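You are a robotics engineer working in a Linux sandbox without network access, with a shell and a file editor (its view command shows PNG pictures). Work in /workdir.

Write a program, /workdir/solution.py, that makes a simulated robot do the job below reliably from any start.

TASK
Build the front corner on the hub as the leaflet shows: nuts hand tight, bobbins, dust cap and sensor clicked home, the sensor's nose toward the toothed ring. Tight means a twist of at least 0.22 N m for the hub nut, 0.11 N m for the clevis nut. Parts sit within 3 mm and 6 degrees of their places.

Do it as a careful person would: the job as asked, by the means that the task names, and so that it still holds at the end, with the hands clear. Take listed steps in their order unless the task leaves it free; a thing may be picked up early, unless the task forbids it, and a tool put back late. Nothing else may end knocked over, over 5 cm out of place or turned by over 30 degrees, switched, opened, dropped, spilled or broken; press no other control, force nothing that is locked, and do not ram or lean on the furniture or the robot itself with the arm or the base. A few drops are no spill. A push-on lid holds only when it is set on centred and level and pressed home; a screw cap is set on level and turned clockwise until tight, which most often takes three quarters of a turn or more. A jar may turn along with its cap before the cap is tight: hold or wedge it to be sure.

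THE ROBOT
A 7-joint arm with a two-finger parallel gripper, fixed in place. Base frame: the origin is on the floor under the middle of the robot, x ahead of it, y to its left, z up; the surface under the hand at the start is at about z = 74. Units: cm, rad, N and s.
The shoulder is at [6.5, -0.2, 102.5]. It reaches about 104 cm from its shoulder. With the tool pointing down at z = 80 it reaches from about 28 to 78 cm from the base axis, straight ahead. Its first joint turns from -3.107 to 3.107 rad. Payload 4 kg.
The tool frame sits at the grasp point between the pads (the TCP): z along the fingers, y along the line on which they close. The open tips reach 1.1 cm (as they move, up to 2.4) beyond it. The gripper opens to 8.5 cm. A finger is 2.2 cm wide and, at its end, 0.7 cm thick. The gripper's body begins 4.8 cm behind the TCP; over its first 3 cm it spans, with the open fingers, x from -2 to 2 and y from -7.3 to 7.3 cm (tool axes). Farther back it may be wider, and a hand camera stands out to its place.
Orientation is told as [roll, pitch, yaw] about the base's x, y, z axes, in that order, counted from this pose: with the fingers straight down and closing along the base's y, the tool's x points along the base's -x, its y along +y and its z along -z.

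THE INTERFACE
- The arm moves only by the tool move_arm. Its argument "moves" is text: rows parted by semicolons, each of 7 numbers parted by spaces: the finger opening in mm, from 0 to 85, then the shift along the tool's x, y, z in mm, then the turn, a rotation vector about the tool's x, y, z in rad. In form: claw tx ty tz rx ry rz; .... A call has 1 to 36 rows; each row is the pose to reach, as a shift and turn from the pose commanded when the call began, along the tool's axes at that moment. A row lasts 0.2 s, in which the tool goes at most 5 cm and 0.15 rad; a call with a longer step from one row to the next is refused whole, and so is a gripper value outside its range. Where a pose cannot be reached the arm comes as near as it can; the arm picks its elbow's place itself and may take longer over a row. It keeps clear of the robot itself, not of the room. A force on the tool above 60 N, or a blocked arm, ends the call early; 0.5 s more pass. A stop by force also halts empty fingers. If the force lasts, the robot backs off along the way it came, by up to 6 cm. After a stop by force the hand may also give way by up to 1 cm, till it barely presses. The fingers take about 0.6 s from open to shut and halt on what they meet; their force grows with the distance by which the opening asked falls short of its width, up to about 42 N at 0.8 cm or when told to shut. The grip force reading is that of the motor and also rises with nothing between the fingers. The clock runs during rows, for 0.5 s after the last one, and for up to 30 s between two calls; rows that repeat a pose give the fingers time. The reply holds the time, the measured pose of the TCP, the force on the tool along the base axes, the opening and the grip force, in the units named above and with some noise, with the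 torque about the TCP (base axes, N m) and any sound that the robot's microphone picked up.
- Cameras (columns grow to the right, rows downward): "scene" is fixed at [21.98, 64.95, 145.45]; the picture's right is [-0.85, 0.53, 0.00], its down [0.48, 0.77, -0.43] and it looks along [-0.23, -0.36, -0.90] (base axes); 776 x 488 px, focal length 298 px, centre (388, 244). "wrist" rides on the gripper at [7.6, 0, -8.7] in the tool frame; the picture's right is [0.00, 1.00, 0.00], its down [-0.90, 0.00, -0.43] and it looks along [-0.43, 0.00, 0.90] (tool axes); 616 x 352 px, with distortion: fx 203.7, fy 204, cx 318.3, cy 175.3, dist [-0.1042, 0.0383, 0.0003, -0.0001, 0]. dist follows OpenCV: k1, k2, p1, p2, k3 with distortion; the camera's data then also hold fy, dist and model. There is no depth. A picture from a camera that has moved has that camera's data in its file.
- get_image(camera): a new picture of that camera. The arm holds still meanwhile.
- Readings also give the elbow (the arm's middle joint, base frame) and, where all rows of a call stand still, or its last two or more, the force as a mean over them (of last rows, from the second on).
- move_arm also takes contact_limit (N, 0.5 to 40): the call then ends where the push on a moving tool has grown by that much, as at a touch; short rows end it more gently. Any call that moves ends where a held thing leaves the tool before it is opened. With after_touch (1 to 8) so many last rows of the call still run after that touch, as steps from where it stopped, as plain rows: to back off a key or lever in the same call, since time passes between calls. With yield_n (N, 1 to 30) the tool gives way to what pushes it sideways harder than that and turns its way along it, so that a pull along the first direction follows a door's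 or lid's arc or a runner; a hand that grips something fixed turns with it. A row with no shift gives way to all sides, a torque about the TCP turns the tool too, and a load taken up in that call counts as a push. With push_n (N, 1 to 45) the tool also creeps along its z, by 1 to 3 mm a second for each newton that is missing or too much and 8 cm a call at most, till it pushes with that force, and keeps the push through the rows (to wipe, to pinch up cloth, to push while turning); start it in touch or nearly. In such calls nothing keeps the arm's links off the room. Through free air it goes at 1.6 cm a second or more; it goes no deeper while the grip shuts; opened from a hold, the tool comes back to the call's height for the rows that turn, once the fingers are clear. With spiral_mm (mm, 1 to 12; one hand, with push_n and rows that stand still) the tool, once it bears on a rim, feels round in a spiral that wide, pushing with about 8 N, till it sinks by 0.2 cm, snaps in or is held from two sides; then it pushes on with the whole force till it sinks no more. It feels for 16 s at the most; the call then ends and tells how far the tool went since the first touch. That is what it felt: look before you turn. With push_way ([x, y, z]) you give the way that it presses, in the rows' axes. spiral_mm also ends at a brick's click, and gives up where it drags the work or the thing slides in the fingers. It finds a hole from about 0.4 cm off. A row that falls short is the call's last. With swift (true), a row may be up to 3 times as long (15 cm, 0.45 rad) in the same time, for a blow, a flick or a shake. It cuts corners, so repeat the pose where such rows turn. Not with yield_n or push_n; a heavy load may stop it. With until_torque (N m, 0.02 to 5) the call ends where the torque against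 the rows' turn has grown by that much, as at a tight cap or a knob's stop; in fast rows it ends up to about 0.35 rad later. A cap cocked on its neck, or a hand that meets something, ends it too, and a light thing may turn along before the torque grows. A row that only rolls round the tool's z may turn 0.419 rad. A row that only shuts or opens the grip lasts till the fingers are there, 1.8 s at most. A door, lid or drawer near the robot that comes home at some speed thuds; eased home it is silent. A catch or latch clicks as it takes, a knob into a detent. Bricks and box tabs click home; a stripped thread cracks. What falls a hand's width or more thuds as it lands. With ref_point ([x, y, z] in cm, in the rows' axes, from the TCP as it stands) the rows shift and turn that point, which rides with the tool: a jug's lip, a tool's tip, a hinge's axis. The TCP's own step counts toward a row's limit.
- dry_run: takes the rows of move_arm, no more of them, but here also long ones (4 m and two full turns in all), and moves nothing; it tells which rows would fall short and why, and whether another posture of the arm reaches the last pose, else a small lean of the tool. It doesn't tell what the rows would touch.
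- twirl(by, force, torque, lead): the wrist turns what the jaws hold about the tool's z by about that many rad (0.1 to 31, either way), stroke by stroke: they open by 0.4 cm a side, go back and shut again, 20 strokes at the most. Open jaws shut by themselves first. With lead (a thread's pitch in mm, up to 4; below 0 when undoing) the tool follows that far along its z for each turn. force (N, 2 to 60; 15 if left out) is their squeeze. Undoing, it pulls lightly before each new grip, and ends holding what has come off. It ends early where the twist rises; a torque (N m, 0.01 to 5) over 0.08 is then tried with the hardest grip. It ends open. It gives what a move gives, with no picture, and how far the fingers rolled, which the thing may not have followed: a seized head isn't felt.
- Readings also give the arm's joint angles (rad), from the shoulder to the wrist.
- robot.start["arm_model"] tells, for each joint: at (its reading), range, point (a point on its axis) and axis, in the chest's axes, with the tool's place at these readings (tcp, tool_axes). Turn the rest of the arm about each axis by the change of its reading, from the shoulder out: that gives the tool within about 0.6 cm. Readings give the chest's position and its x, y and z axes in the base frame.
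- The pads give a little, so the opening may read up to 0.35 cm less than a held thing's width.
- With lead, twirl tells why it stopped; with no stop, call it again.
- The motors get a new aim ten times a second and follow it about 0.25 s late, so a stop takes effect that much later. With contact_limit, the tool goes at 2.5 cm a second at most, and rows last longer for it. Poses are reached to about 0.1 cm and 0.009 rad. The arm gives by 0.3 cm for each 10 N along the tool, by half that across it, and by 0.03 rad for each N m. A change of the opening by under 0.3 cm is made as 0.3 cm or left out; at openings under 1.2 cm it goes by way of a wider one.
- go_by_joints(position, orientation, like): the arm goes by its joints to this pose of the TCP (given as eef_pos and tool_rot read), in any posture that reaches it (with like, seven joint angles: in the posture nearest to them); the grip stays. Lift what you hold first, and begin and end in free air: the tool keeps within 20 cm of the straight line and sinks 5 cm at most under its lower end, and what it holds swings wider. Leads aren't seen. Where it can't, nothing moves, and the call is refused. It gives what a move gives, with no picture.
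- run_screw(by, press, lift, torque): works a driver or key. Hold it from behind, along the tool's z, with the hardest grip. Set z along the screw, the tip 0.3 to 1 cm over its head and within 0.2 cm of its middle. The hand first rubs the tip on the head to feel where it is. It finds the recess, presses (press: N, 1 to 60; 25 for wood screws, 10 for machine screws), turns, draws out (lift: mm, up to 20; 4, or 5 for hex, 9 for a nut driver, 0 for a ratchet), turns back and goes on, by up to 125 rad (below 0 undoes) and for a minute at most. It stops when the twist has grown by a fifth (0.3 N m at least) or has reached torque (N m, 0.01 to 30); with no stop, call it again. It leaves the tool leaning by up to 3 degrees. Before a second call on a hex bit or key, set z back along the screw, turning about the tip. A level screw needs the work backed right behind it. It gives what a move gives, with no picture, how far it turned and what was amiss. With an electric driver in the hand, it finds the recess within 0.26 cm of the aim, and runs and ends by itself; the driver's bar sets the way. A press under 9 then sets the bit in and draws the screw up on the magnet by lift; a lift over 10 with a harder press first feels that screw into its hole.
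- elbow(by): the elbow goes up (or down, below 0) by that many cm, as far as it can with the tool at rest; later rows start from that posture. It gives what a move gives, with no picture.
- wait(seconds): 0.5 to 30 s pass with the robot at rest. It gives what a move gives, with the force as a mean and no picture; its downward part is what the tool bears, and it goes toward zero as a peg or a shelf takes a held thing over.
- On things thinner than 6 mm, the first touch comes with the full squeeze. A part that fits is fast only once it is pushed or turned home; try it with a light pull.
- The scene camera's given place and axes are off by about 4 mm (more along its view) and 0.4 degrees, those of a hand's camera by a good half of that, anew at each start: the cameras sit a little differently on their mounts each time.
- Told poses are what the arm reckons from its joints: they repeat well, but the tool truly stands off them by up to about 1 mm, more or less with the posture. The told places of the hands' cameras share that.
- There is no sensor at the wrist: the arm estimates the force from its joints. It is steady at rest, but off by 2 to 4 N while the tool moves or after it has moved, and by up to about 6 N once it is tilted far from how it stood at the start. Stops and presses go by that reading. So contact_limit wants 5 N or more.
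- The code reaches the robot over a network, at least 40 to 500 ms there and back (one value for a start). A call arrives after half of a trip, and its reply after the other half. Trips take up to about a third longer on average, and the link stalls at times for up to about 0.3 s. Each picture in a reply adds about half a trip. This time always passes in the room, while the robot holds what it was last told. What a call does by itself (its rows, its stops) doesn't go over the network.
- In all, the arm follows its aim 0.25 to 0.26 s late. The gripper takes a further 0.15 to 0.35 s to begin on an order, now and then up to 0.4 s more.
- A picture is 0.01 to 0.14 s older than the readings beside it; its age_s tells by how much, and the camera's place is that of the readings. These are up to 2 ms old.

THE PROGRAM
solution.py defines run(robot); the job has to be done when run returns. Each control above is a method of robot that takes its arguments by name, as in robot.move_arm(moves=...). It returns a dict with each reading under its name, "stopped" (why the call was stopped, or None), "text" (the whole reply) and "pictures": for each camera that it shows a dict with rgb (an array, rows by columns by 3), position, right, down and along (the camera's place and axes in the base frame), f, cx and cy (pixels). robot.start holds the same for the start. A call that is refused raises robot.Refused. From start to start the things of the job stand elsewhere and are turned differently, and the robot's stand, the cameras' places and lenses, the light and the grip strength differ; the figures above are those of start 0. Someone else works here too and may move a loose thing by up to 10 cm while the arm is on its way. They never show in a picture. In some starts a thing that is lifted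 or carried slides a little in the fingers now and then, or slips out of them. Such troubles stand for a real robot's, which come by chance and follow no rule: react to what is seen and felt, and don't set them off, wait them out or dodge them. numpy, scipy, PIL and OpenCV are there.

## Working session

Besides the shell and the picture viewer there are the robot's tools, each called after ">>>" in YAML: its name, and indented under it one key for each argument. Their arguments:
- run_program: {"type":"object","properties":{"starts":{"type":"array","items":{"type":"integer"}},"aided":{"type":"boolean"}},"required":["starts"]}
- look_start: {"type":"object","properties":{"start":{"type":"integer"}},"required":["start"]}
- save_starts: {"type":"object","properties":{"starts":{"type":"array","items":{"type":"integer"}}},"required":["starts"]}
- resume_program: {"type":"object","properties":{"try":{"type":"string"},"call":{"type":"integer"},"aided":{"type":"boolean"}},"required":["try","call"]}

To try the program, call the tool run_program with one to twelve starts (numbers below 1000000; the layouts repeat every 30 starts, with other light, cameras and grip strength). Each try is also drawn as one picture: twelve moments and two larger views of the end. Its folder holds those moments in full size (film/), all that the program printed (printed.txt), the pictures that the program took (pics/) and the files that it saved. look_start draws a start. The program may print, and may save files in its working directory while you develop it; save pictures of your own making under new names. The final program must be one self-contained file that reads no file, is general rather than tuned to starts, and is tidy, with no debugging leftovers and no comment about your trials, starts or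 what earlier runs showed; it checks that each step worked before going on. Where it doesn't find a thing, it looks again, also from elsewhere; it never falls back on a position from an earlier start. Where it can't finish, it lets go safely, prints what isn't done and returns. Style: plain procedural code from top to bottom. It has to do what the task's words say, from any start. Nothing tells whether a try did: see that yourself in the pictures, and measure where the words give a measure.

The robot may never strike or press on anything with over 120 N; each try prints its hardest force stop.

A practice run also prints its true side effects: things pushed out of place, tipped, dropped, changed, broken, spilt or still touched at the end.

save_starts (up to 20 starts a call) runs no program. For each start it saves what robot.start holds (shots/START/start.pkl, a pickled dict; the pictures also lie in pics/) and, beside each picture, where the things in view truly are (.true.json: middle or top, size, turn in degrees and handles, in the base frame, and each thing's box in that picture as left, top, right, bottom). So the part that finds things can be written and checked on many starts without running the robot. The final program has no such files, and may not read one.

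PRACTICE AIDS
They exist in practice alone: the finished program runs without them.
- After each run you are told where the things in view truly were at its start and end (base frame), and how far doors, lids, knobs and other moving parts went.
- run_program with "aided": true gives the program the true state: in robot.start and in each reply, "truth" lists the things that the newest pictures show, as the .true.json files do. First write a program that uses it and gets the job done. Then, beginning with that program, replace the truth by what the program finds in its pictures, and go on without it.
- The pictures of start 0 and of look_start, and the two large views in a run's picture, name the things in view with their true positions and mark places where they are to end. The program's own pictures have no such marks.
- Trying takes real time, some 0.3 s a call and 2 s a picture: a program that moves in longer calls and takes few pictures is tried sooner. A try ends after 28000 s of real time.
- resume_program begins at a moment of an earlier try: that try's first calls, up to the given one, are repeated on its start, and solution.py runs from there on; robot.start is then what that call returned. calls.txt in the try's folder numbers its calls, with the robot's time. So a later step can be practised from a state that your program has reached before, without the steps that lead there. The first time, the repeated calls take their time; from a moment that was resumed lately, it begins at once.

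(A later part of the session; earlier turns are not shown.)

```bash
cd /workdir && wc -l src/*.py && cat build.sh && cat src/00_head.py src/10_shapes.py src/20_parts.py
```

```text
   83 src/00_head.py
  114 src/10_shapes.py
  109 src/20_parts.py
  114 src/30_fit.py
  233 src/40_motion.py
  101 src/50_hub.py
  149 src/60_find.py
  231 src/65_search.py
  285 src/70_pick.py
  151 src/80_place.py
  117 src/90_run.py
 1687 total
#!/bin/bash
# build.sh dev [extra files] | final
cd /workdir
if [ "$1" = final ]; then cat src/*.py | grep -v '# DEV$' > solution.py; else shift; cat src/*.py dev/devlog.py "$@" > solution.py; fi
python3 dev/lint.py; python3 -c "import solution" && date
"""Builds the front corner on the hub, step by step as the leaflet shows.

Lengths are in mm and poses are 4 x 4 matrices in the base frame. Parts are found by colour and
outline in the wrist camera's pictures, and measured by fitting their edges to those pictures.
"""
import cv2
import numpy as np
from scipy.ndimage import map_coordinates
from scipy.spatial.transform import Rotation

PI = np.pi
UP = np.array([0.0, 0.0, 1.0])


class Setback(Exception):
    """A step did not work out."""


# ---------------------------------------------------------------- poses

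def pose(p=(0, 0, 0), turn=(0, 0, 0)):
    T = np.eye(4)
    T[:3, :3] = Rotation.from_rotvec(turn).as_matrix()
    T[:3, 3] = p
    return T


def flat(x=0.0, y=0.0, z=0.0, yaw=0.0):
    return pose((x, y, z), (0, 0, yaw))


def inv(T):
    return np.linalg.inv(T)


def apply(T, points):
    return np.asarray(points, float) @ T[:3, :3].T + T[:3, 3]


def shifted(T, by):
    return pose(by) @ T


def nudged(T, twist):
    """T shifted by twist[:3] and turned about its own origin by twist[3:], along the base axes."""
    moved = pose(turn=twist[3:]) @ T
    moved[:3, 3] = T[:3, 3] + twist[:3]
    return moved


def twist_between(A, B):
    return np.r_[B[:3, 3] - A[:3, 3], Rotation.from_matrix(B[:3, :3] @ A[:3, :3].T).as_rotvec()]


def lever(A, B):
    """Takes a twist about the origin of A to the same twist about the origin of B."""
    return np.block([[np.eye(3), np.cross(np.eye(3), (A - B)[:3, 3])], [np.zeros((3, 3)), np.eye(3)]])


def yaw_of(T):
    return np.arctan2(T[1, 0], T[0, 0])


def lean_of(T):
    return np.arccos(np.clip(abs(T[2, 2]), 0, 1))


def standing(T):
    return T[2, 2] > 0.85


def wrap(angle, period=2 * PI):
    return (angle + period / 2) % period - period / 2


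def heading(angle):
    return np.array([np.cos(angle), np.sin(angle), 0.0])


def norm(v):
    return np.linalg.norm(v, axis=-1)


# ---------------------------------------------------------------- outlines, as signed distances

def circle(r, cx=0.0, cy=0.0):
    return lambda x, y: np.hypot(x - cx, y - cy) - r


def box(x0, x1, y0, y1, corner=0.0):
    def distance(x, y):
        dx = np.maximum(x0 - x, x - x1) + corner
        dy = np.maximum(y0 - y, y - y1) + corner
        return np.hypot(np.maximum(dx, 0), np.maximum(dy, 0)) + np.minimum(np.maximum(dx, dy), 0) - corner
    return distance


def repeated(shape, count, phase=0.0):
    def distance(x, y):
        r, angle = np.hypot(x, y), wrap(np.arctan2(y, x) - phase, 2 * PI / count)
        return shape(r * np.cos(angle), r * np.sin(angle))
    return distance


def mirrored(shape):
    return lambda x, y: shape(x, np.abs(y))


def joined(*shapes):
    return lambda x, y: np.min([shape(x, y) for shape in shapes], axis=0)


def cut(shape, *holes):
    return lambda x, y: np.maximum(shape(x, y), -joined(*holes)(x, y))


def ring(outer, inner):
    return cut(circle(outer), circle(inner))


def hexagon(flats):
    return repeated(lambda x, y: x - flats / 2, 6)


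def taper(x0, half0, x1, half1):
    return lambda x, y: np.max([x0 - x, x - x1, np.abs(y) - np.interp(x, (x0, x1), (half0, half1))], axis=0)


def gear(root, tip, teeth):
    def distance(x, y):
        rise = np.clip(1.25 - 1.7 * np.abs(wrap(teeth * np.arctan2(y, x))) / PI, 0, 1)
        return np.hypot(x, y) - root - (tip - root) * rise
    return distance


def outline(shape, grid, reach, cell, spacing):
    """Points along a shape's outline, and the outward normals there."""
    loops = cv2.findContours((grid < 0).astype(np.uint8), cv2.RETR_LIST, cv2.CHAIN_APPROX_NONE)[0]
    picks = [loop[np.linspace(0, len(loop), max(8, int(len(loop) * cell / spacing)), False).astype(int), 0]
             for loop in loops if len(loop) > 8]
    points = np.vstack(picks) * cell - reach
    for _ in range(4):
        x, y = points.T
        slope = np.c_[shape(x + 0.05, y) - shape(x - 0.05, y), shape(x, y + 0.05) - shape(x, y - 0.05)] / 0.1
        size = np.maximum(norm(slope), 0.3)[:, None]
        points = points - shape(x, y)[:, None] * slope / size ** 2
    return points, slope / size


def body(reach, *layers):
    """A body made of layers (outline, bottom, top, edges), all within reach of its axis.

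    The edges that show in a picture: T all of the top outline, t and b the top and the bottom
    outline where they stand out against what is behind them.
    """
    cell, spacing = max(0.2, reach / 200), np.clip(reach / 40, 0.6, 1.6)
    axis = np.arange(-reach, reach + cell, cell)
    grids, hull, rows = [], [], [np.zeros((0, 7))]
    for shape, bottom, top, edges in layers:
        grids.append(shape(*np.meshgrid(axis, axis)).astype(np.float32))
        hull += [(x, y, z) for x, y in outline(shape, grids[-1], reach, cell, 6 * spacing)[0] for z in (bottom, top)]
        for edge in edges:
            points, normals = outline(shape, grids[-1], reach, cell, spacing)
            tags = np.tile([bottom if edge == 'b' else top, 0, edge == 'T'], (len(points), 1))
            rows.append(np.c_[points, tags[:, 0], normals, tags[:, 1:]])
    rows = np.vstack(rows)
    radii = [np.hypot(*np.meshgrid(axis, axis))[grid < -0.1].max() for grid in grids]
    return dict(layers=layers, grids=grids, radii=radii, reach=reach, cell=cell, hull=np.array(hull),
                points=rows[:, :3], normals=rows[:, 3:6], creased=rows[:, 6] > 0, height=np.max(hull, axis=0)[2])


def inside(model, layer, points, margin=0.0):
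    near = np.clip(points[..., 1::-1], -model['reach'], model['reach'])
    index = np.moveaxis(near + model['reach'], -1, 0) / model['cell']
    distance = map_coordinates(model['grids'][layer], index, order=1, mode='nearest')
    return distance + norm(points[..., 1::-1] - near) < margin


def pierces(model, starts, ways, near, far, layers=None):
    """Which of the rays, given in the body's frame, pass through it between these distances."""
    hit = np.zeros(len(starts), bool)
    (x, y, z), (dx, dy, dz) = starts.T, ways.T
    rise, run = np.where(np.abs(dz) < 1e-3, 1e-3, dz), np.maximum(dx * dx + dy * dy, 1e-9)
    middle = -(x * dx + y * dy) / run
    nearest = x * x + y * y - middle ** 2 * run
    for layer in layers or range(len(model['layers'])):
        _, bottom, top, _ = model['layers'][layer]
        span = np.sqrt(np.maximum(model['radii'][layer] ** 2 - nearest, 0) / run)
        a, b = (bottom + 0.03 - z) / rise, (top - 0.03 - z) / rise
        first = np.maximum(np.maximum(np.minimum(a, b), near), middle - span)
        last = np.minimum(np.minimum(np.maximum(a, b), far), middle + span)
        test = np.flatnonzero((last > first) & ~hit)
        steps = first[test, None] + (last - first)[test, None] * np.linspace(0, 1, 10)
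        hit[test] = inside(model, layer, starts[test, None] + steps[..., None] * ways[test, None], -0.05).any(axis=1)
    return hit


# ---------------------------------------------------------------- the things of the job

STUD_X, STUD_Y = -80.0, 22.0
BOBBIN_CIRCLE = 56.2
NOTCHES = repeated(circle(6.35, BOBBIN_CIRCLE), 6, PI / 6)
STUD_HOLES = mirrored(circle(4.4, 0, STUD_Y))
CLEVIS_FACE = joined(box(-15, 15, -33, 33, 5.3), mirrored(box(-45.9, 0, 7.9, 15, 1.5)), box(-19, 0, -12, 12))
DRILLINGS = [repeated(circle(2.1, 69.15 + 7 * row), 18, np.radians(5 * row)) for row in range(3)]
UPRIGHT_FACE = joined(circle(35.65), box(-70, 39, -19.1, 19.1), taper(38.3, 19.1, 110, 13), circle(13, 110),
                      box(-97, -63, -34, 34, 6))
UPRIGHT_HOLES = [circle(29.5), circle(8.7, -50), circle(5.2, 45), circle(7.8, 67), circle(6.3, 87), circle(5.3, 110)]

# The hub's frame lies on the bench under the spindle, with x toward the tall pin.
HUB = body(140, (box(-100, 128, -82, 82), 0, 8.6, 't'), (circle(48), 8.6, 25, ''),
           (repeated(circle(6, 76), 3), 8.6, 41, 't'),
           (cut(circle(55.6), NOTCHES, repeated(circle(7.3, 40), 6)), 42.5, 46.2, 't'),
           (circle(22), 47, 53, ''), (circle(15), 53, 125, ''), (circle(12), 125, 135, ''),
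           (circle(9, 110), 8.6, 75, ''), (circle(4.7, 110), 75, 105, ''))

# The leaflet's frame lies in the middle of its foot; it leans back along y.
LEAFLET = body(225, *[(box(-215, 215, 0.45 * z - 3, 200), z, z + 40, '') for z in range(0, 280, 40)])

# A part's frame lies in its underside.
MODELS = {
    'brake disc': body(94, (cut(ring(90.1, 56.4), NOTCHES, *DRILLINGS), 0, 4.6, 'T')),
    'upright': body(126, (cut(UPRIGHT_FACE, *UPRIGHT_HOLES), 13, 35, 'T'), (ring(35.6, 23), 0, 26, ''),
                    (mirrored(circle(3.6, STUD_X, STUD_Y)), 35, 59.2, 'T')),
    'bobbin': body(12, (ring(9.1, 4.1), 9.1, 18.4, 'tb'), (circle(6), 0, 9.1, '')),
    'shim': body(37, (cut(box(-14.8, 14.8, -32.8, 32.8, 4.7), STUD_HOLES), 0.2, 3.3, 'tb')),
    'spacer': body(22, (ring(19.2, 15.95), 0.25, 14.1, 'tb')),
    'hub nut': body(27, (cut(hexagon(40.75), circle(14.9), ring(40, 23.1)), 0.3, 12, 'Tb')),
    'dust cap': body(19, (circle(15.85), -0.4, 11.5, 'tb'), (circle(13), 11.5, 13, '')),
    'clevis': body(50, (cut(CLEVIS_FACE, STUD_HOLES), 0, 11.5, 't')),
    'seal ring': body(28, (ring(24.9, 15.3), 1, 6.8, 'tb')),
    'toothed ring': body(31, (cut(gear(24.9, 28, 24), circle(15.35)), 0, 9.8, 't')),
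    'bearing': body(30, (ring(23.9, 19), 11.5, 13.1, 'T'), (ring(27.5, 15.3), 0, 11.5, '')),
    'sensor': body(18, (circle(7.9), 12, 34.3, 'tb'), (box(-14.5, -7, -3.9, 3.9), 19.6, 26, 'Tb'),
                   (circle(5), 0, 12, ''), (circle(6.5), 34.3, 36, '')),
    'clevis nut': body(11, (circle(3), 11, 11, ''),
                       (cut(hexagon(13.5), circle(4.35), ring(20, 7.4)), 0, 11, 'T')),
}

# What these parts are laid out on, roughly.
RESTS = {
    'brake disc': body(100, (repeated(box(26, 38, -95, 95), 2), -16, 0, 'T')),
    'bobbin': body(35, (circle(32), -5, 9, '')),
    'sensor': body(37, (circle(34), -5, 12, '')),
    'shim': body(37, (box(-22, 22, -20, 20), -12, -1, '')),
}

# How many there are, how often each repeats in a turn, how high it lies over the bench when laid out,
# and the colours of its first layers.
KINDS = {
    'brake disc': (1, 6, 16, ('grey',)),
    'upright': (1, 1, 0, ('grey',)),
    'bobbin': (6, 0, 5, ('red', 'red')),
    'shim': (1, 2, 12, ('purple',)),
    'spacer': (1, 0, 0, ('green',)),
    'hub nut': (1, 6, 0, ('blue',)),
    'dust cap': (1, 0, 0, ('yellow',)),
    'clevis': (1, 1, 0, ('black',)),
    'seal ring': (1, 0, 0, ('black',)),
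    'toothed ring': (1, 24, 0, ('black',)),
    'bearing': (2, 0, 0, ('orange',)),
    'sensor': (1, 1, 5, ('black', 'orange', 'grey')),
    'clevis nut': (2, 6, 0, ('hollow', 'brass')),
}

# The leaflet's steps: the part, what it is fitted to, its seat there, how far above the seat it begins to
# engage, and how far above the seat the hand is done with lowering it.
STEPS = [dict(zip(('kind', 'base', 'seat', 'entry', 'short'), row)) for row in (
    ('brake disc', 'hub', flat(z=41.6), 8, 11),
    *[('bobbin', 'hub', flat(yaw=PI / 6 + k * PI / 3) @ flat(BOBBIN_CIRCLE, 0, 37), 10, 1.5)
      for k in (0, 3, 1, 4, 2, 5)],
    ('seal ring', 'hub', flat(z=53.6), 82, 57),
    ('bearing', 'hub', flat(z=62), 73, 5),
    ('spacer', 'hub', flat(z=74.5), 61, 0),
    ('upright', 'hub', flat(z=62), 73, 0),
    ('bearing', 'hub', flat(z=88.5), 47, 7),
    ('toothed ring', 'hub', flat(z=102), 33, 0),
    ('hub nut', 'hub', flat(z=112), 23, 6.3),
    ('dust cap', 'hub', flat(z=126), 9, 1),
    ('sensor', 'upright', flat(45, 0, 22.8), 12, 1.3),
    ('shim', 'upright', flat(STUD_X, 0, 35), 24, 3.5),
    ('clevis', 'upright', flat(STUD_X, 0, 38), 21, 0),
    ('clevis nut', 'upright', flat(STUD_X, STUD_Y, 50), 9, 6.2),
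    ('clevis nut', 'upright', flat(STUD_X, -STUD_Y, 50), 9, 6.2))]
ROUND = [kind for kind in KINDS if MODELS[kind]['reach'] < 35]  # these may come to lie on their sides
CLICKING = ('bobbin', 'dust cap', 'sensor')

# The pitch, and the least torque that counts as tight in N m.
THREADS = {'hub nut': (1.5, 0.22), 'clevis nut': (1.0, 0.11)}

# Each colour is above zero where it holds. Its arguments tell how much lighter, redder and bluer than
# the bench's wood a pixel is, as logarithms.
COLOURS = {
    'wood': lambda light, red, blue: [0.17 - blue, blue + 0.35, red + 0.2, 0.25 - red, light + 1.0],
    'grey': lambda light, red, blue: [blue - 0.17, 0.55 - blue, -0.07 - red, red + 0.4, light + 0.5],
    'black': lambda light, red, blue: [blue - 0.1, 0.65 - blue, 0.05 - red, red + 0.45, (-0.3 - light) / 2],
    'hollow': lambda light, red, blue: [(-0.85 - light) / 7, 0.45 - red, 0.55 - blue],
    'red': lambda light, red, blue: [(red - 0.5 + 0.5 * blue) / 3, 0.65 - blue],
    'orange': lambda light, red, blue: [1.3 * (red + blue - 0.16), red + 0.05, 0.45 - blue, light + 0.9],
    'yellow': lambda light, red, blue: [-0.35 - blue, red + 0.3, light + 0.4],
    'brass': lambda light, red, blue: [1.5 * (-0.15 - blue - 0.5 * red), 0.2 - red, red + 0.25],
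    'green': lambda light, red, blue: [-0.35 - red, 0.2 - blue],
    'blue': lambda light, red, blue: [-0.35 - red, blue - 0.55],
    'purple': lambda light, red, blue: [red - 0.02, blue - 0.6],
}
```

```bash
cd /workdir && cat src/30_fit.py src/40_motion.py
```

```text
# ---------------------------------------------------------------- measuring in pictures

def project(view, points):
    local = apply(inv(view['camera']), points)
    depth = np.maximum(local[..., 2], 1.0)
    x, y = local[..., 0] / depth, local[..., 1] / depth
    k1, k2, p1, p2, k3 = view['dist']
    r2 = np.minimum(x * x + y * y, 9.0)
    radial = 1 + r2 * (k1 + r2 * (k2 + r2 * k3))
    bent = [x * radial + 2 * p1 * x * y + p2 * (r2 + 2 * x * x), y * radial + p1 * (r2 + 2 * y * y) + 2 * p2 * x * y]
    return np.stack(bent, axis=-1) * view['focal'] + view['centre']


def sample(image, pixels, how=cv2.INTER_LINEAR):
    pixels = np.clip(pixels, -50, 5000).astype(np.float32)
    return cv2.remap(image, pixels[..., 0], pixels[..., 1], how)


def tip_reach(opening):
    """How far the fingertips stand out beyond the TCP; they swing on links of 57 mm."""
    return np.sqrt(57.15 ** 2 - (opening / 2 - 6) ** 2) - 32.6


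def clear_of_hand(view, opening):
    """The pixels that neither the fingers nor the picture's border spoil."""
    clear = np.zeros(view['image'].shape[:2], np.uint8)
    clear[4:-4, 4:-4] = 1
    half, tip = opening / 2, tip_reach(opening)
    pad = [(11.5, half, tip), (11.5, half + 5, tip), (11.5, half + 5, tip - 39), (11.5, half, tip - 39)]
    back = [(9, half + 2, tip), (9, half + 9, tip), (10, half + 16, tip - 36), (10, half + 2, tip - 39)]
    links = [(14, half + 2, tip - 36), (15, half + 32, tip - 42), (20, 75, -55), (19, 6, -58)]
    palm = [(16, 0, -48), (16, 40, -48), (38, 75, -70), (38, 0, -70)]
    for piece in (pad, back, links, palm):
        for side in (-1, 1):
            corners = [(front * x, side * y, z) for x, y, z in piece for front in (-1, 1)]
            hull = cv2.convexHull(np.rint(project(view, apply(view['tool'], corners))).astype(np.int32))
            cv2.fillConvexPoly(clear, hull, 0)
    return cv2.erode(clear, np.ones((3, 3), np.uint8))


def hidden(points, eye, things):
    """Which points one of these bodies hides from the eye."""
    hit = np.zeros(len(points), bool)
    for model, T in things:
        starts = apply(inv(T), points)
        ways = apply(inv(T), eye) - starts
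        hit |= pierces(model, starts, ways / norm(ways)[:, None], 1.0, 300)
    return hit


def showing(model, T, view, others=()):
    """The indices of the body's edge points that this view shows."""
    points = apply(T, model['points'])
    keep = np.flatnonzero(sample(view['clear'], project(view, points)[None], cv2.INTER_NEAREST)[0])
    eye = view['camera'][:3, 3]
    local, normals = model['points'][keep], model['normals'][keep]
    ways = apply(inv(T), eye) - local
    ways /= norm(ways)[:, None]
    starts = local + 0.1 * normals
    behind = pierces(model, starts, -ways, 0.3, 3.0) & ~model['creased'][keep]
    keep = keep[~(pierces(model, starts, ways, 0.3, 4.0) | pierces(model, starts, ways, 4.0, 300) | behind)]
    return keep[~hidden(points[keep], eye, others)]


def edge_offsets(model, T, view, chosen, search):
    """For edge points: how many pixels off the picture's edge lies, how clear it is, and pixels per mm."""
    points = apply(T, model['points'][chosen])
    pixels = project(view, points)
    rates = np.stack([project(view, points + 0.1 * axis) - pixels for axis in np.eye(3)], axis=2) / 0.1
    along = np.einsum('nij,nj->ni', rates, np.cross(UP, model['normals'][chosen]) @ T[:3, :3].T)
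    along /= np.maximum(norm(along), 1e-6)[:, None]
    across = np.c_[-along[:, 1], along[:, 0]]
    steps = np.arange(-search - 1.5, search + 1.6, 0.5)
    line = pixels[:, None] + steps[None, :, None] * across[:, None]
    profile = np.mean([sample(view['image'], line + s * along[:, None], cv2.INTER_CUBIC) for s in (-0.7, 0, 0.7)], 0)
    slope = (profile[:, 4:] + profile[:, 3:-1] - profile[:, 1:-3] - profile[:, :-4]) / 3
    grey = slope.mean(axis=2, keepdims=True)
    slope = norm(grey + 2.0 * (slope - grey))
    left, mid, right = slope[:, :-2], slope[:, 1:-1], slope[:, 2:]
    places = steps[3:-3]
    merit = mid * (mid >= left) * (mid > right) * np.exp(-0.5 * (places / search) ** 2)
    best = np.arange(len(points)), merit.argmax(axis=1)
    bend = np.minimum(left[best] - 2 * mid[best] + right[best], -1e-6)
    offset = places[best[1]] + np.clip(0.25 * (left[best] - right[best]) / bend, -0.5, 0.5)
    clarity = np.clip((mid[best] - 5) / 20, 0, 1) * (merit[best] > 0)
    return points, offset, clarity, np.einsum('ni,nij->nj', across, rates)


def edge_equations(model, T, view, chosen, search, origin):
    """Weighted equations for a twist of the body about origin, and the share of edges that agree."""
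    points, offset, clarity, rate = edge_offsets(model, T, view, chosen, search)
    weight = np.sqrt(clarity / (1 + (offset / (0.25 * search)) ** 2)) / max(0.6, 0.15 * search)
    agree = (np.abs(offset) < 0.8) & (clarity > 0.15)
    return np.c_[rate, np.cross(points - origin, rate)] * weight[:, None], offset * weight, agree


def fit(model, T, views, slack, search=6, others=()):
    """Fits a body's pose to pictures. slack: how far each of the six freedoms may be off.

    Returns the pose and the share of its edges that are found where they should be.
    """
    start, stiffness = T, np.diag(1 / np.maximum(slack, 1e-5) ** 2)
    searches = [s for s in (24, 16, 10, 6, 4, 2.5) if s <= search for _ in range(2)] + [1.5] * 4
    for turn, reach in enumerate(searches):
        if turn in (0, len(searches) - 4):
            chosen = [showing(model, T, view, others) for view in views]
        sets = [edge_equations(model, T, v, c, reach, T[:3, 3]) for v, c in zip(views, chosen) if len(c) > 10]
        if not sets:
            return start, 0.0
        A, b, agree = (np.concatenate(column) for column in zip(*sets))
        T = nudged(T, np.linalg.solve(A.T @ A + stiffness, A.T @ b + stiffness @ twist_between(T, start)))
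    return T, agree.mean()


# ---------------------------------------------------------------- moving the arm

SHOULDER = np.array([60.0, 0.0, 1025.0])
WRIST_BEHIND_TCP = 310.0
ARM_SPAN = 727.0
CARRY = 62.0  # no loose part stands as high
GIVE = 0.55  # mm for each newton
CAMERA_ON_TOOL = pose((75.8, 0, -86.5), (0, -0.4453, 0)) @ flat(yaw=PI / 2)


def hand_at(place, yaw, tilt=0.0):
    """A tool pose with the fingers down, the camera toward yaw, and the fingers tilted that way."""
    return flat(*place, yaw) @ pose(turn=(PI, 0, 0)) @ pose(turn=(0, tilt, 0))


def bearing_of(place):
    return np.arctan2(place[1] - SHOULDER[1], place[0] - SHOULDER[0])


def wrist_turn(T):
    return wrap(yaw_of(T) - bearing_of(T[:3, 3]))


def stretch(T):
    return norm(apply(T, (0, 0, -WRIST_BEHIND_TCP)) - SHOULDER)


def reachable(T):
    return 270 < stretch(T) < ARM_SPAN and abs(wrist_turn(T)) < 2.6


def within_reach(T):
    """The pose, leant toward the robot about the TCP as far as the arm's span demands."""
    while stretch(T) > ARM_SPAN + 2 and lean_of(T) < 1.2:
        T = nudged(T, np.r_[0, 0, 0, 0.004 * heading(bearing_of(T[:3, 3]) - PI / 2)])
    return T


def joint_effects(arm, reply):
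    """The twist of the tool for a turn of each joint."""
    link, effects = pose(np.multiply(reply['chest position'], 10)), []
    for axis, point, at, angle in zip(arm['axis'], np.multiply(arm['point'], 10), arm['at'], reply['joint angles']):
        turned = link[:3, :3] @ axis
        effects.append(np.r_[np.cross(turned, np.multiply(reply['eef_pos'], 10) - apply(link, point)), turned])
        link = link @ pose(point, np.multiply(axis, angle - at)) @ pose(-point)
    return np.transpose(effects)


def note(job, reply):
    """Takes the readings of a reply."""
    turn = Rotation.from_euler('xyz', reply['tool_rot']).as_rotvec()
    job['reckoned'] = pose(np.multiply(reply['eef_pos'], 10), turn) @ pose(turn=(0, PI, 0))
    job['effects'] = joint_effects(job['arm'], reply)
    job['tool'] = job['aim'] = nudged(job['reckoned'], job['effects'] @ job['joint errors'])
    job['opening'], job['reply'] = reply['width'] * 10, reply
    job['clicked'] = job['clicked'] or 'snap' in reply['text']
    log(job, reply)  # DEV
    return reply


def send(job, poses, **options):
    """One call of move_arm through these poses. job['aim'] follows the commanded pose."""
    begin = job['aim']
    rows = [np.r_[job['claw'], twist_between(pose(), inv(begin) @ T)] for T in poses]
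    moves = '; '.join(' '.join(f'{value:.5f}' for value in row) for row in rows)
    reply = note(job, job['robot'].move_arm(moves=moves, **options))
    line = poses[-1][:3, 3] - begin[:3, 3]
    if 'left the tool' in reply['text'] and job['held'] is not None:
        job['held'] = None
        raise Setback(f"the {job['taken']['kind']} slipped out of the fingers")
    if reply['stopped'] and "row's line" in reply['stopped'] and norm(line) > 0.1:
        job['aim'] = shifted(begin, line * (line @ (job['tool'] - begin)[:3, 3]) / (line @ line))
    elif 'push_n' in options:
        job['aim'] = shifted(job['tool'], -GIVE * max(reply['wrist_force'][2], 0) * UP)
    elif not reply['stopped']:
        job['aim'] = poses[-1]
    return reply


def way(begin, end):
    """Closely spaced poses along a straight line; the wrist turns the way that keeps it off its stop."""
    yaws = [bearing_of(T[:3, 3]) + wrist_turn(T) for T in (begin, end)]
    leans = [twist_between(pose(), inv(hand_at(T[:3, 3], yaw_of(T))) @ T)[3:] for T in (begin, end)]
    turn = abs(yaws[1] - yaws[0]) + norm(leans[1] - leans[0])
    count = int(max(norm(end[:3, 3] - begin[:3, 3]) / 12, turn / 0.1)) + 2
    return [hand_at(begin[:3, 3] * (1 - s) + end[:3, 3] * s, yaws[0] * (1 - s) + yaws[1] * s)
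            @ pose(turn=leans[0] * (1 - s) + leans[1] * s) for s in np.linspace(0, 1, count)]


def rows_along(path, step):
    """Poses at most a step apart along a path, with a gentle start and end."""
    gaps = [twist_between(A, B) for A, B in zip(path, path[1:])]
    progress = np.cumsum([0] + [max(norm(gap[:3]) / step, norm(gap[3:]) / 0.135, 1e-6) for gap in gaps])
    count = int(progress[-1] + 0.999)
    paces = np.r_[0.3, 0.7, np.ones(count - 2), 0.7, 0.3] if count > 2 else np.ones(count)
    places = np.interp(np.cumsum(paces) * progress[-1] / max(count, 1), progress, np.arange(len(path))) - 1e-6
    return [nudged(path[int(at)], at % 1 * gaps[int(at)]) for at in places]


def drive(job, rows, goal):
    """Runs these rows through free air. The next move makes up for most of what this one misses by."""
    rows = [within_reach(T) for T in rows + [goal] * 2]
    while rows:
        count = 1
        while count < min(36, len(rows)) and norm(twist_between(job['aim'], rows[count])[3:]) < 2.9:
            count += 1
        if send(job, rows[:count])['stopped']:
            raise Setback('the arm was stopped on its way')
        rows = rows[count:]
    scatter = np.array([0.15, 0.15, 0.15, 0.002, 0.002, 0.002])
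    job['aim'] = nudged(job['tool'], np.clip(0.4 * twist_between(job['tool'], job['aim']), -scatter, scatter))


def move(job, *stations, step=45.0):
    """Straight from one pose to the next."""
    legs = zip((job['aim'],) + stations, stations)
    drive(job, [T for begin, end in legs for T in rows_along(way(begin, end), step)], stations[-1])


def take_posture(job, T):
    """To this pose with the elbow up and the wrist in the middle of its range."""
    angles = Rotation.from_matrix((T @ pose(turn=(0, PI, 0)))[:3, :3]).as_euler('xyz')
    try:
        note(job, job['robot'].go_by_joints(position=(T[:3, 3] / 10).tolist(), orientation=angles.tolist(),
                                            like=[float(bearing_of(T[:3, 3])), 0.3, 0, 1.5, 0, 1.3, 0]))
    except job['robot'].Refused:
        move(job, T)


def hand_points(opening):
    """Points on the fingers, their links, the palm, the wrist and the camera, in the tool's frame."""
    half, tip = opening / 2, tip_reach(opening)
    bars = [(11, half, tip), (11, half + 8, tip), (11, half + 10, tip - 12), (11, half + 13, tip - 24),
            (14, half + 16, tip - 38), (14, half + 31, tip - 48), (14, half / 2 + 49, tip / 2 - 60), (14, 67, -72),
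            (20, 0, -52), (20, 18, -52), (38, 0, -80), (30, 30, -80)]
    bars += [(x, y, z) for x, y in ((46, 0), (33, 33)) for z in range(-310, -120, 45)]
    points = [(front * x, side * y, z) for x, y, z in bars for front in (-1, 0, 1) for side in (-1, 1)]
    return np.array(points + [(x, y, -74) for x in (55, 78, 100) for y in range(-44, 45, 22)])


def loose_bodies(job):
    return [(MODELS[part['kind']], part['pose']) for part in job['loose']]


def obstacles(job):
    return job['fixtures'] + job['rests'] + loose_bodies(job)


def rise_over(things, points):
    """By how much these points must be raised to pass well over the bodies."""
    rise = 0.0
    for model, T in things:
        if norm(points[:, :2] - T[:2, 3]).min() < 1.5 * model['reach'] + 15:
            x, y, z = apply(inv(T), points).T
            for shape, _, top, _ in model['layers']:
                rise = np.max((top + 14 - z)[shape(x, y) < 14], initial=rise)
    return rise


def waiting_pose(job):
    return hand_at(apply(job['hub'], (0, -90, 300)), yaw_of(job['hub']) + PI / 2)


def travel(job, goal):
    """Up, across as low as the things on the bench allow, and down; the hand turns well in front of the leaflet."""
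    joints = job['reply']['joint angles']
    if joints[5] < 0 or (abs(joints[2]) > 1 and job['held'] is None):  # the wrist has flipped or the elbow swung out
        move(job, shifted(job['aim'], (job['bench'] + 300 - job['aim'][2, 3]) * UP))
        take_posture(job, waiting_pose(job))
    points = np.vstack([hand_points(opening) for opening in np.linspace(job['opening'], job['claw'] or job['opening'], 3)])
    things, step = obstacles(job), 42
    if job['held'] is not None:
        points = np.vstack([points, apply(job['held'], MODELS[job['taken']['kind']]['hull'])])
        step = 16 if job['taken']['kind'] == 'brake disc' else step
    ends = [shifted(T, max(job['bench'] + CARRY - apply(T, points)[:, 2].min(), 0) * UP) for T in (job['aim'], goal)]
    if norm(twist_between(*ends)[3:]) > 0.7:
        outward = job['hub'][:3, 1]
        ends[1:1] = [hand_at(T[:3, 3] + min(75 - (T - job['hub'])[:3, 3] @ outward, 0) * outward, yaw_of(T),
                             min(np.arcsin(T[2, 0]), 0.4)) for T in ends]
    path = [T for begin, end in zip(ends, ends[1:]) for T in way(begin, end)]
    rises, index = np.array([rise_over(things, apply(T, points)) for T in path]), np.arange(len(path))
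    path = [shifted(T, np.max(rises - 14 * np.maximum(abs(index - k) - 1, 0)) * UP) for k, T in enumerate(path)]
    drive(job, rows_along([job['aim'], path[0]], step / 2) + rows_along(path, step)
          + rows_along([path[-1], goal], step / 2), goal)


def settle(job, goal, point):
    """Brings a point of the tool closely over its goal, each time from above, since the arm sticks on tiny steps."""
    for _ in range(3):
        sag = (job['tool'] - job['aim'])[:3, :3] @ point[:3, 3]
        move(job, shifted(goal, 5 * UP - sag), shifted(goal, -sag), step=6)
        dbg('    miss', twist_between(goal @ point, job['tool'] @ point) * [1, 1, 1, 1e3, 1e3, 1e3])  # DEV
        if norm(((goal - job['tool']) @ point)[:2, 3]) < 0.5:
            return True
    return False


def set_claw(job, opening):
    job['claw'] = np.clip(opening, 0, 85)
    send(job, [job['aim']] * 2)


def lower(job, depth, limit=6, along=-UP):
    """Straight on by so much, or to a touch."""
    count = int(depth / 10) + 1
    send(job, [shifted(job['aim'], depth * (row + 1) / count * along) for row in range(count)], contact_limit=limit)


def as_view(job, picture):
    told = pose(np.multiply(picture['position'], 10))
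    told[:3, :3] = Rotation.from_matrix(np.c_[picture['right'], picture['down'], picture['along']]).as_matrix()
    return dict(told=told, camera=told, image=picture['rgb'].astype(np.float32), opening=job['opening'],
                effects=job['effects'], focal=np.array([picture['f'], picture.get('fy', picture['f'])]),
                centre=np.array([picture['cx'], picture['cy']]) - 0.5, dist=picture.get('dist', np.zeros(5)),
                clear=np.ones(picture['rgb'].shape[:2], np.uint8))


def mounted(job, view):
    """Gives a view of the wrist camera the place that the calibration finds for it."""
    told = shifted(view['told'], -np.median(job['camera shifts'], axis=0))
    view['tool'] = nudged(told @ inv(CAMERA_ON_TOOL), view['effects'] @ job['joint errors'])
    view['camera'] = view['tool'] @ CAMERA_ON_TOOL @ job['mount']
    view['clear'] = clear_of_hand(view, view['opening'])
    return view


def look(job):
    view = as_view(job, job['robot'].get_image(camera='wrist')['pictures']['wrist'])
    job['camera shifts'].append((view['told'] - job['reckoned'] @ CAMERA_ON_TOOL)[:3, 3])
    keep(job, view)  # DEV
    return mounted(job, view)
```

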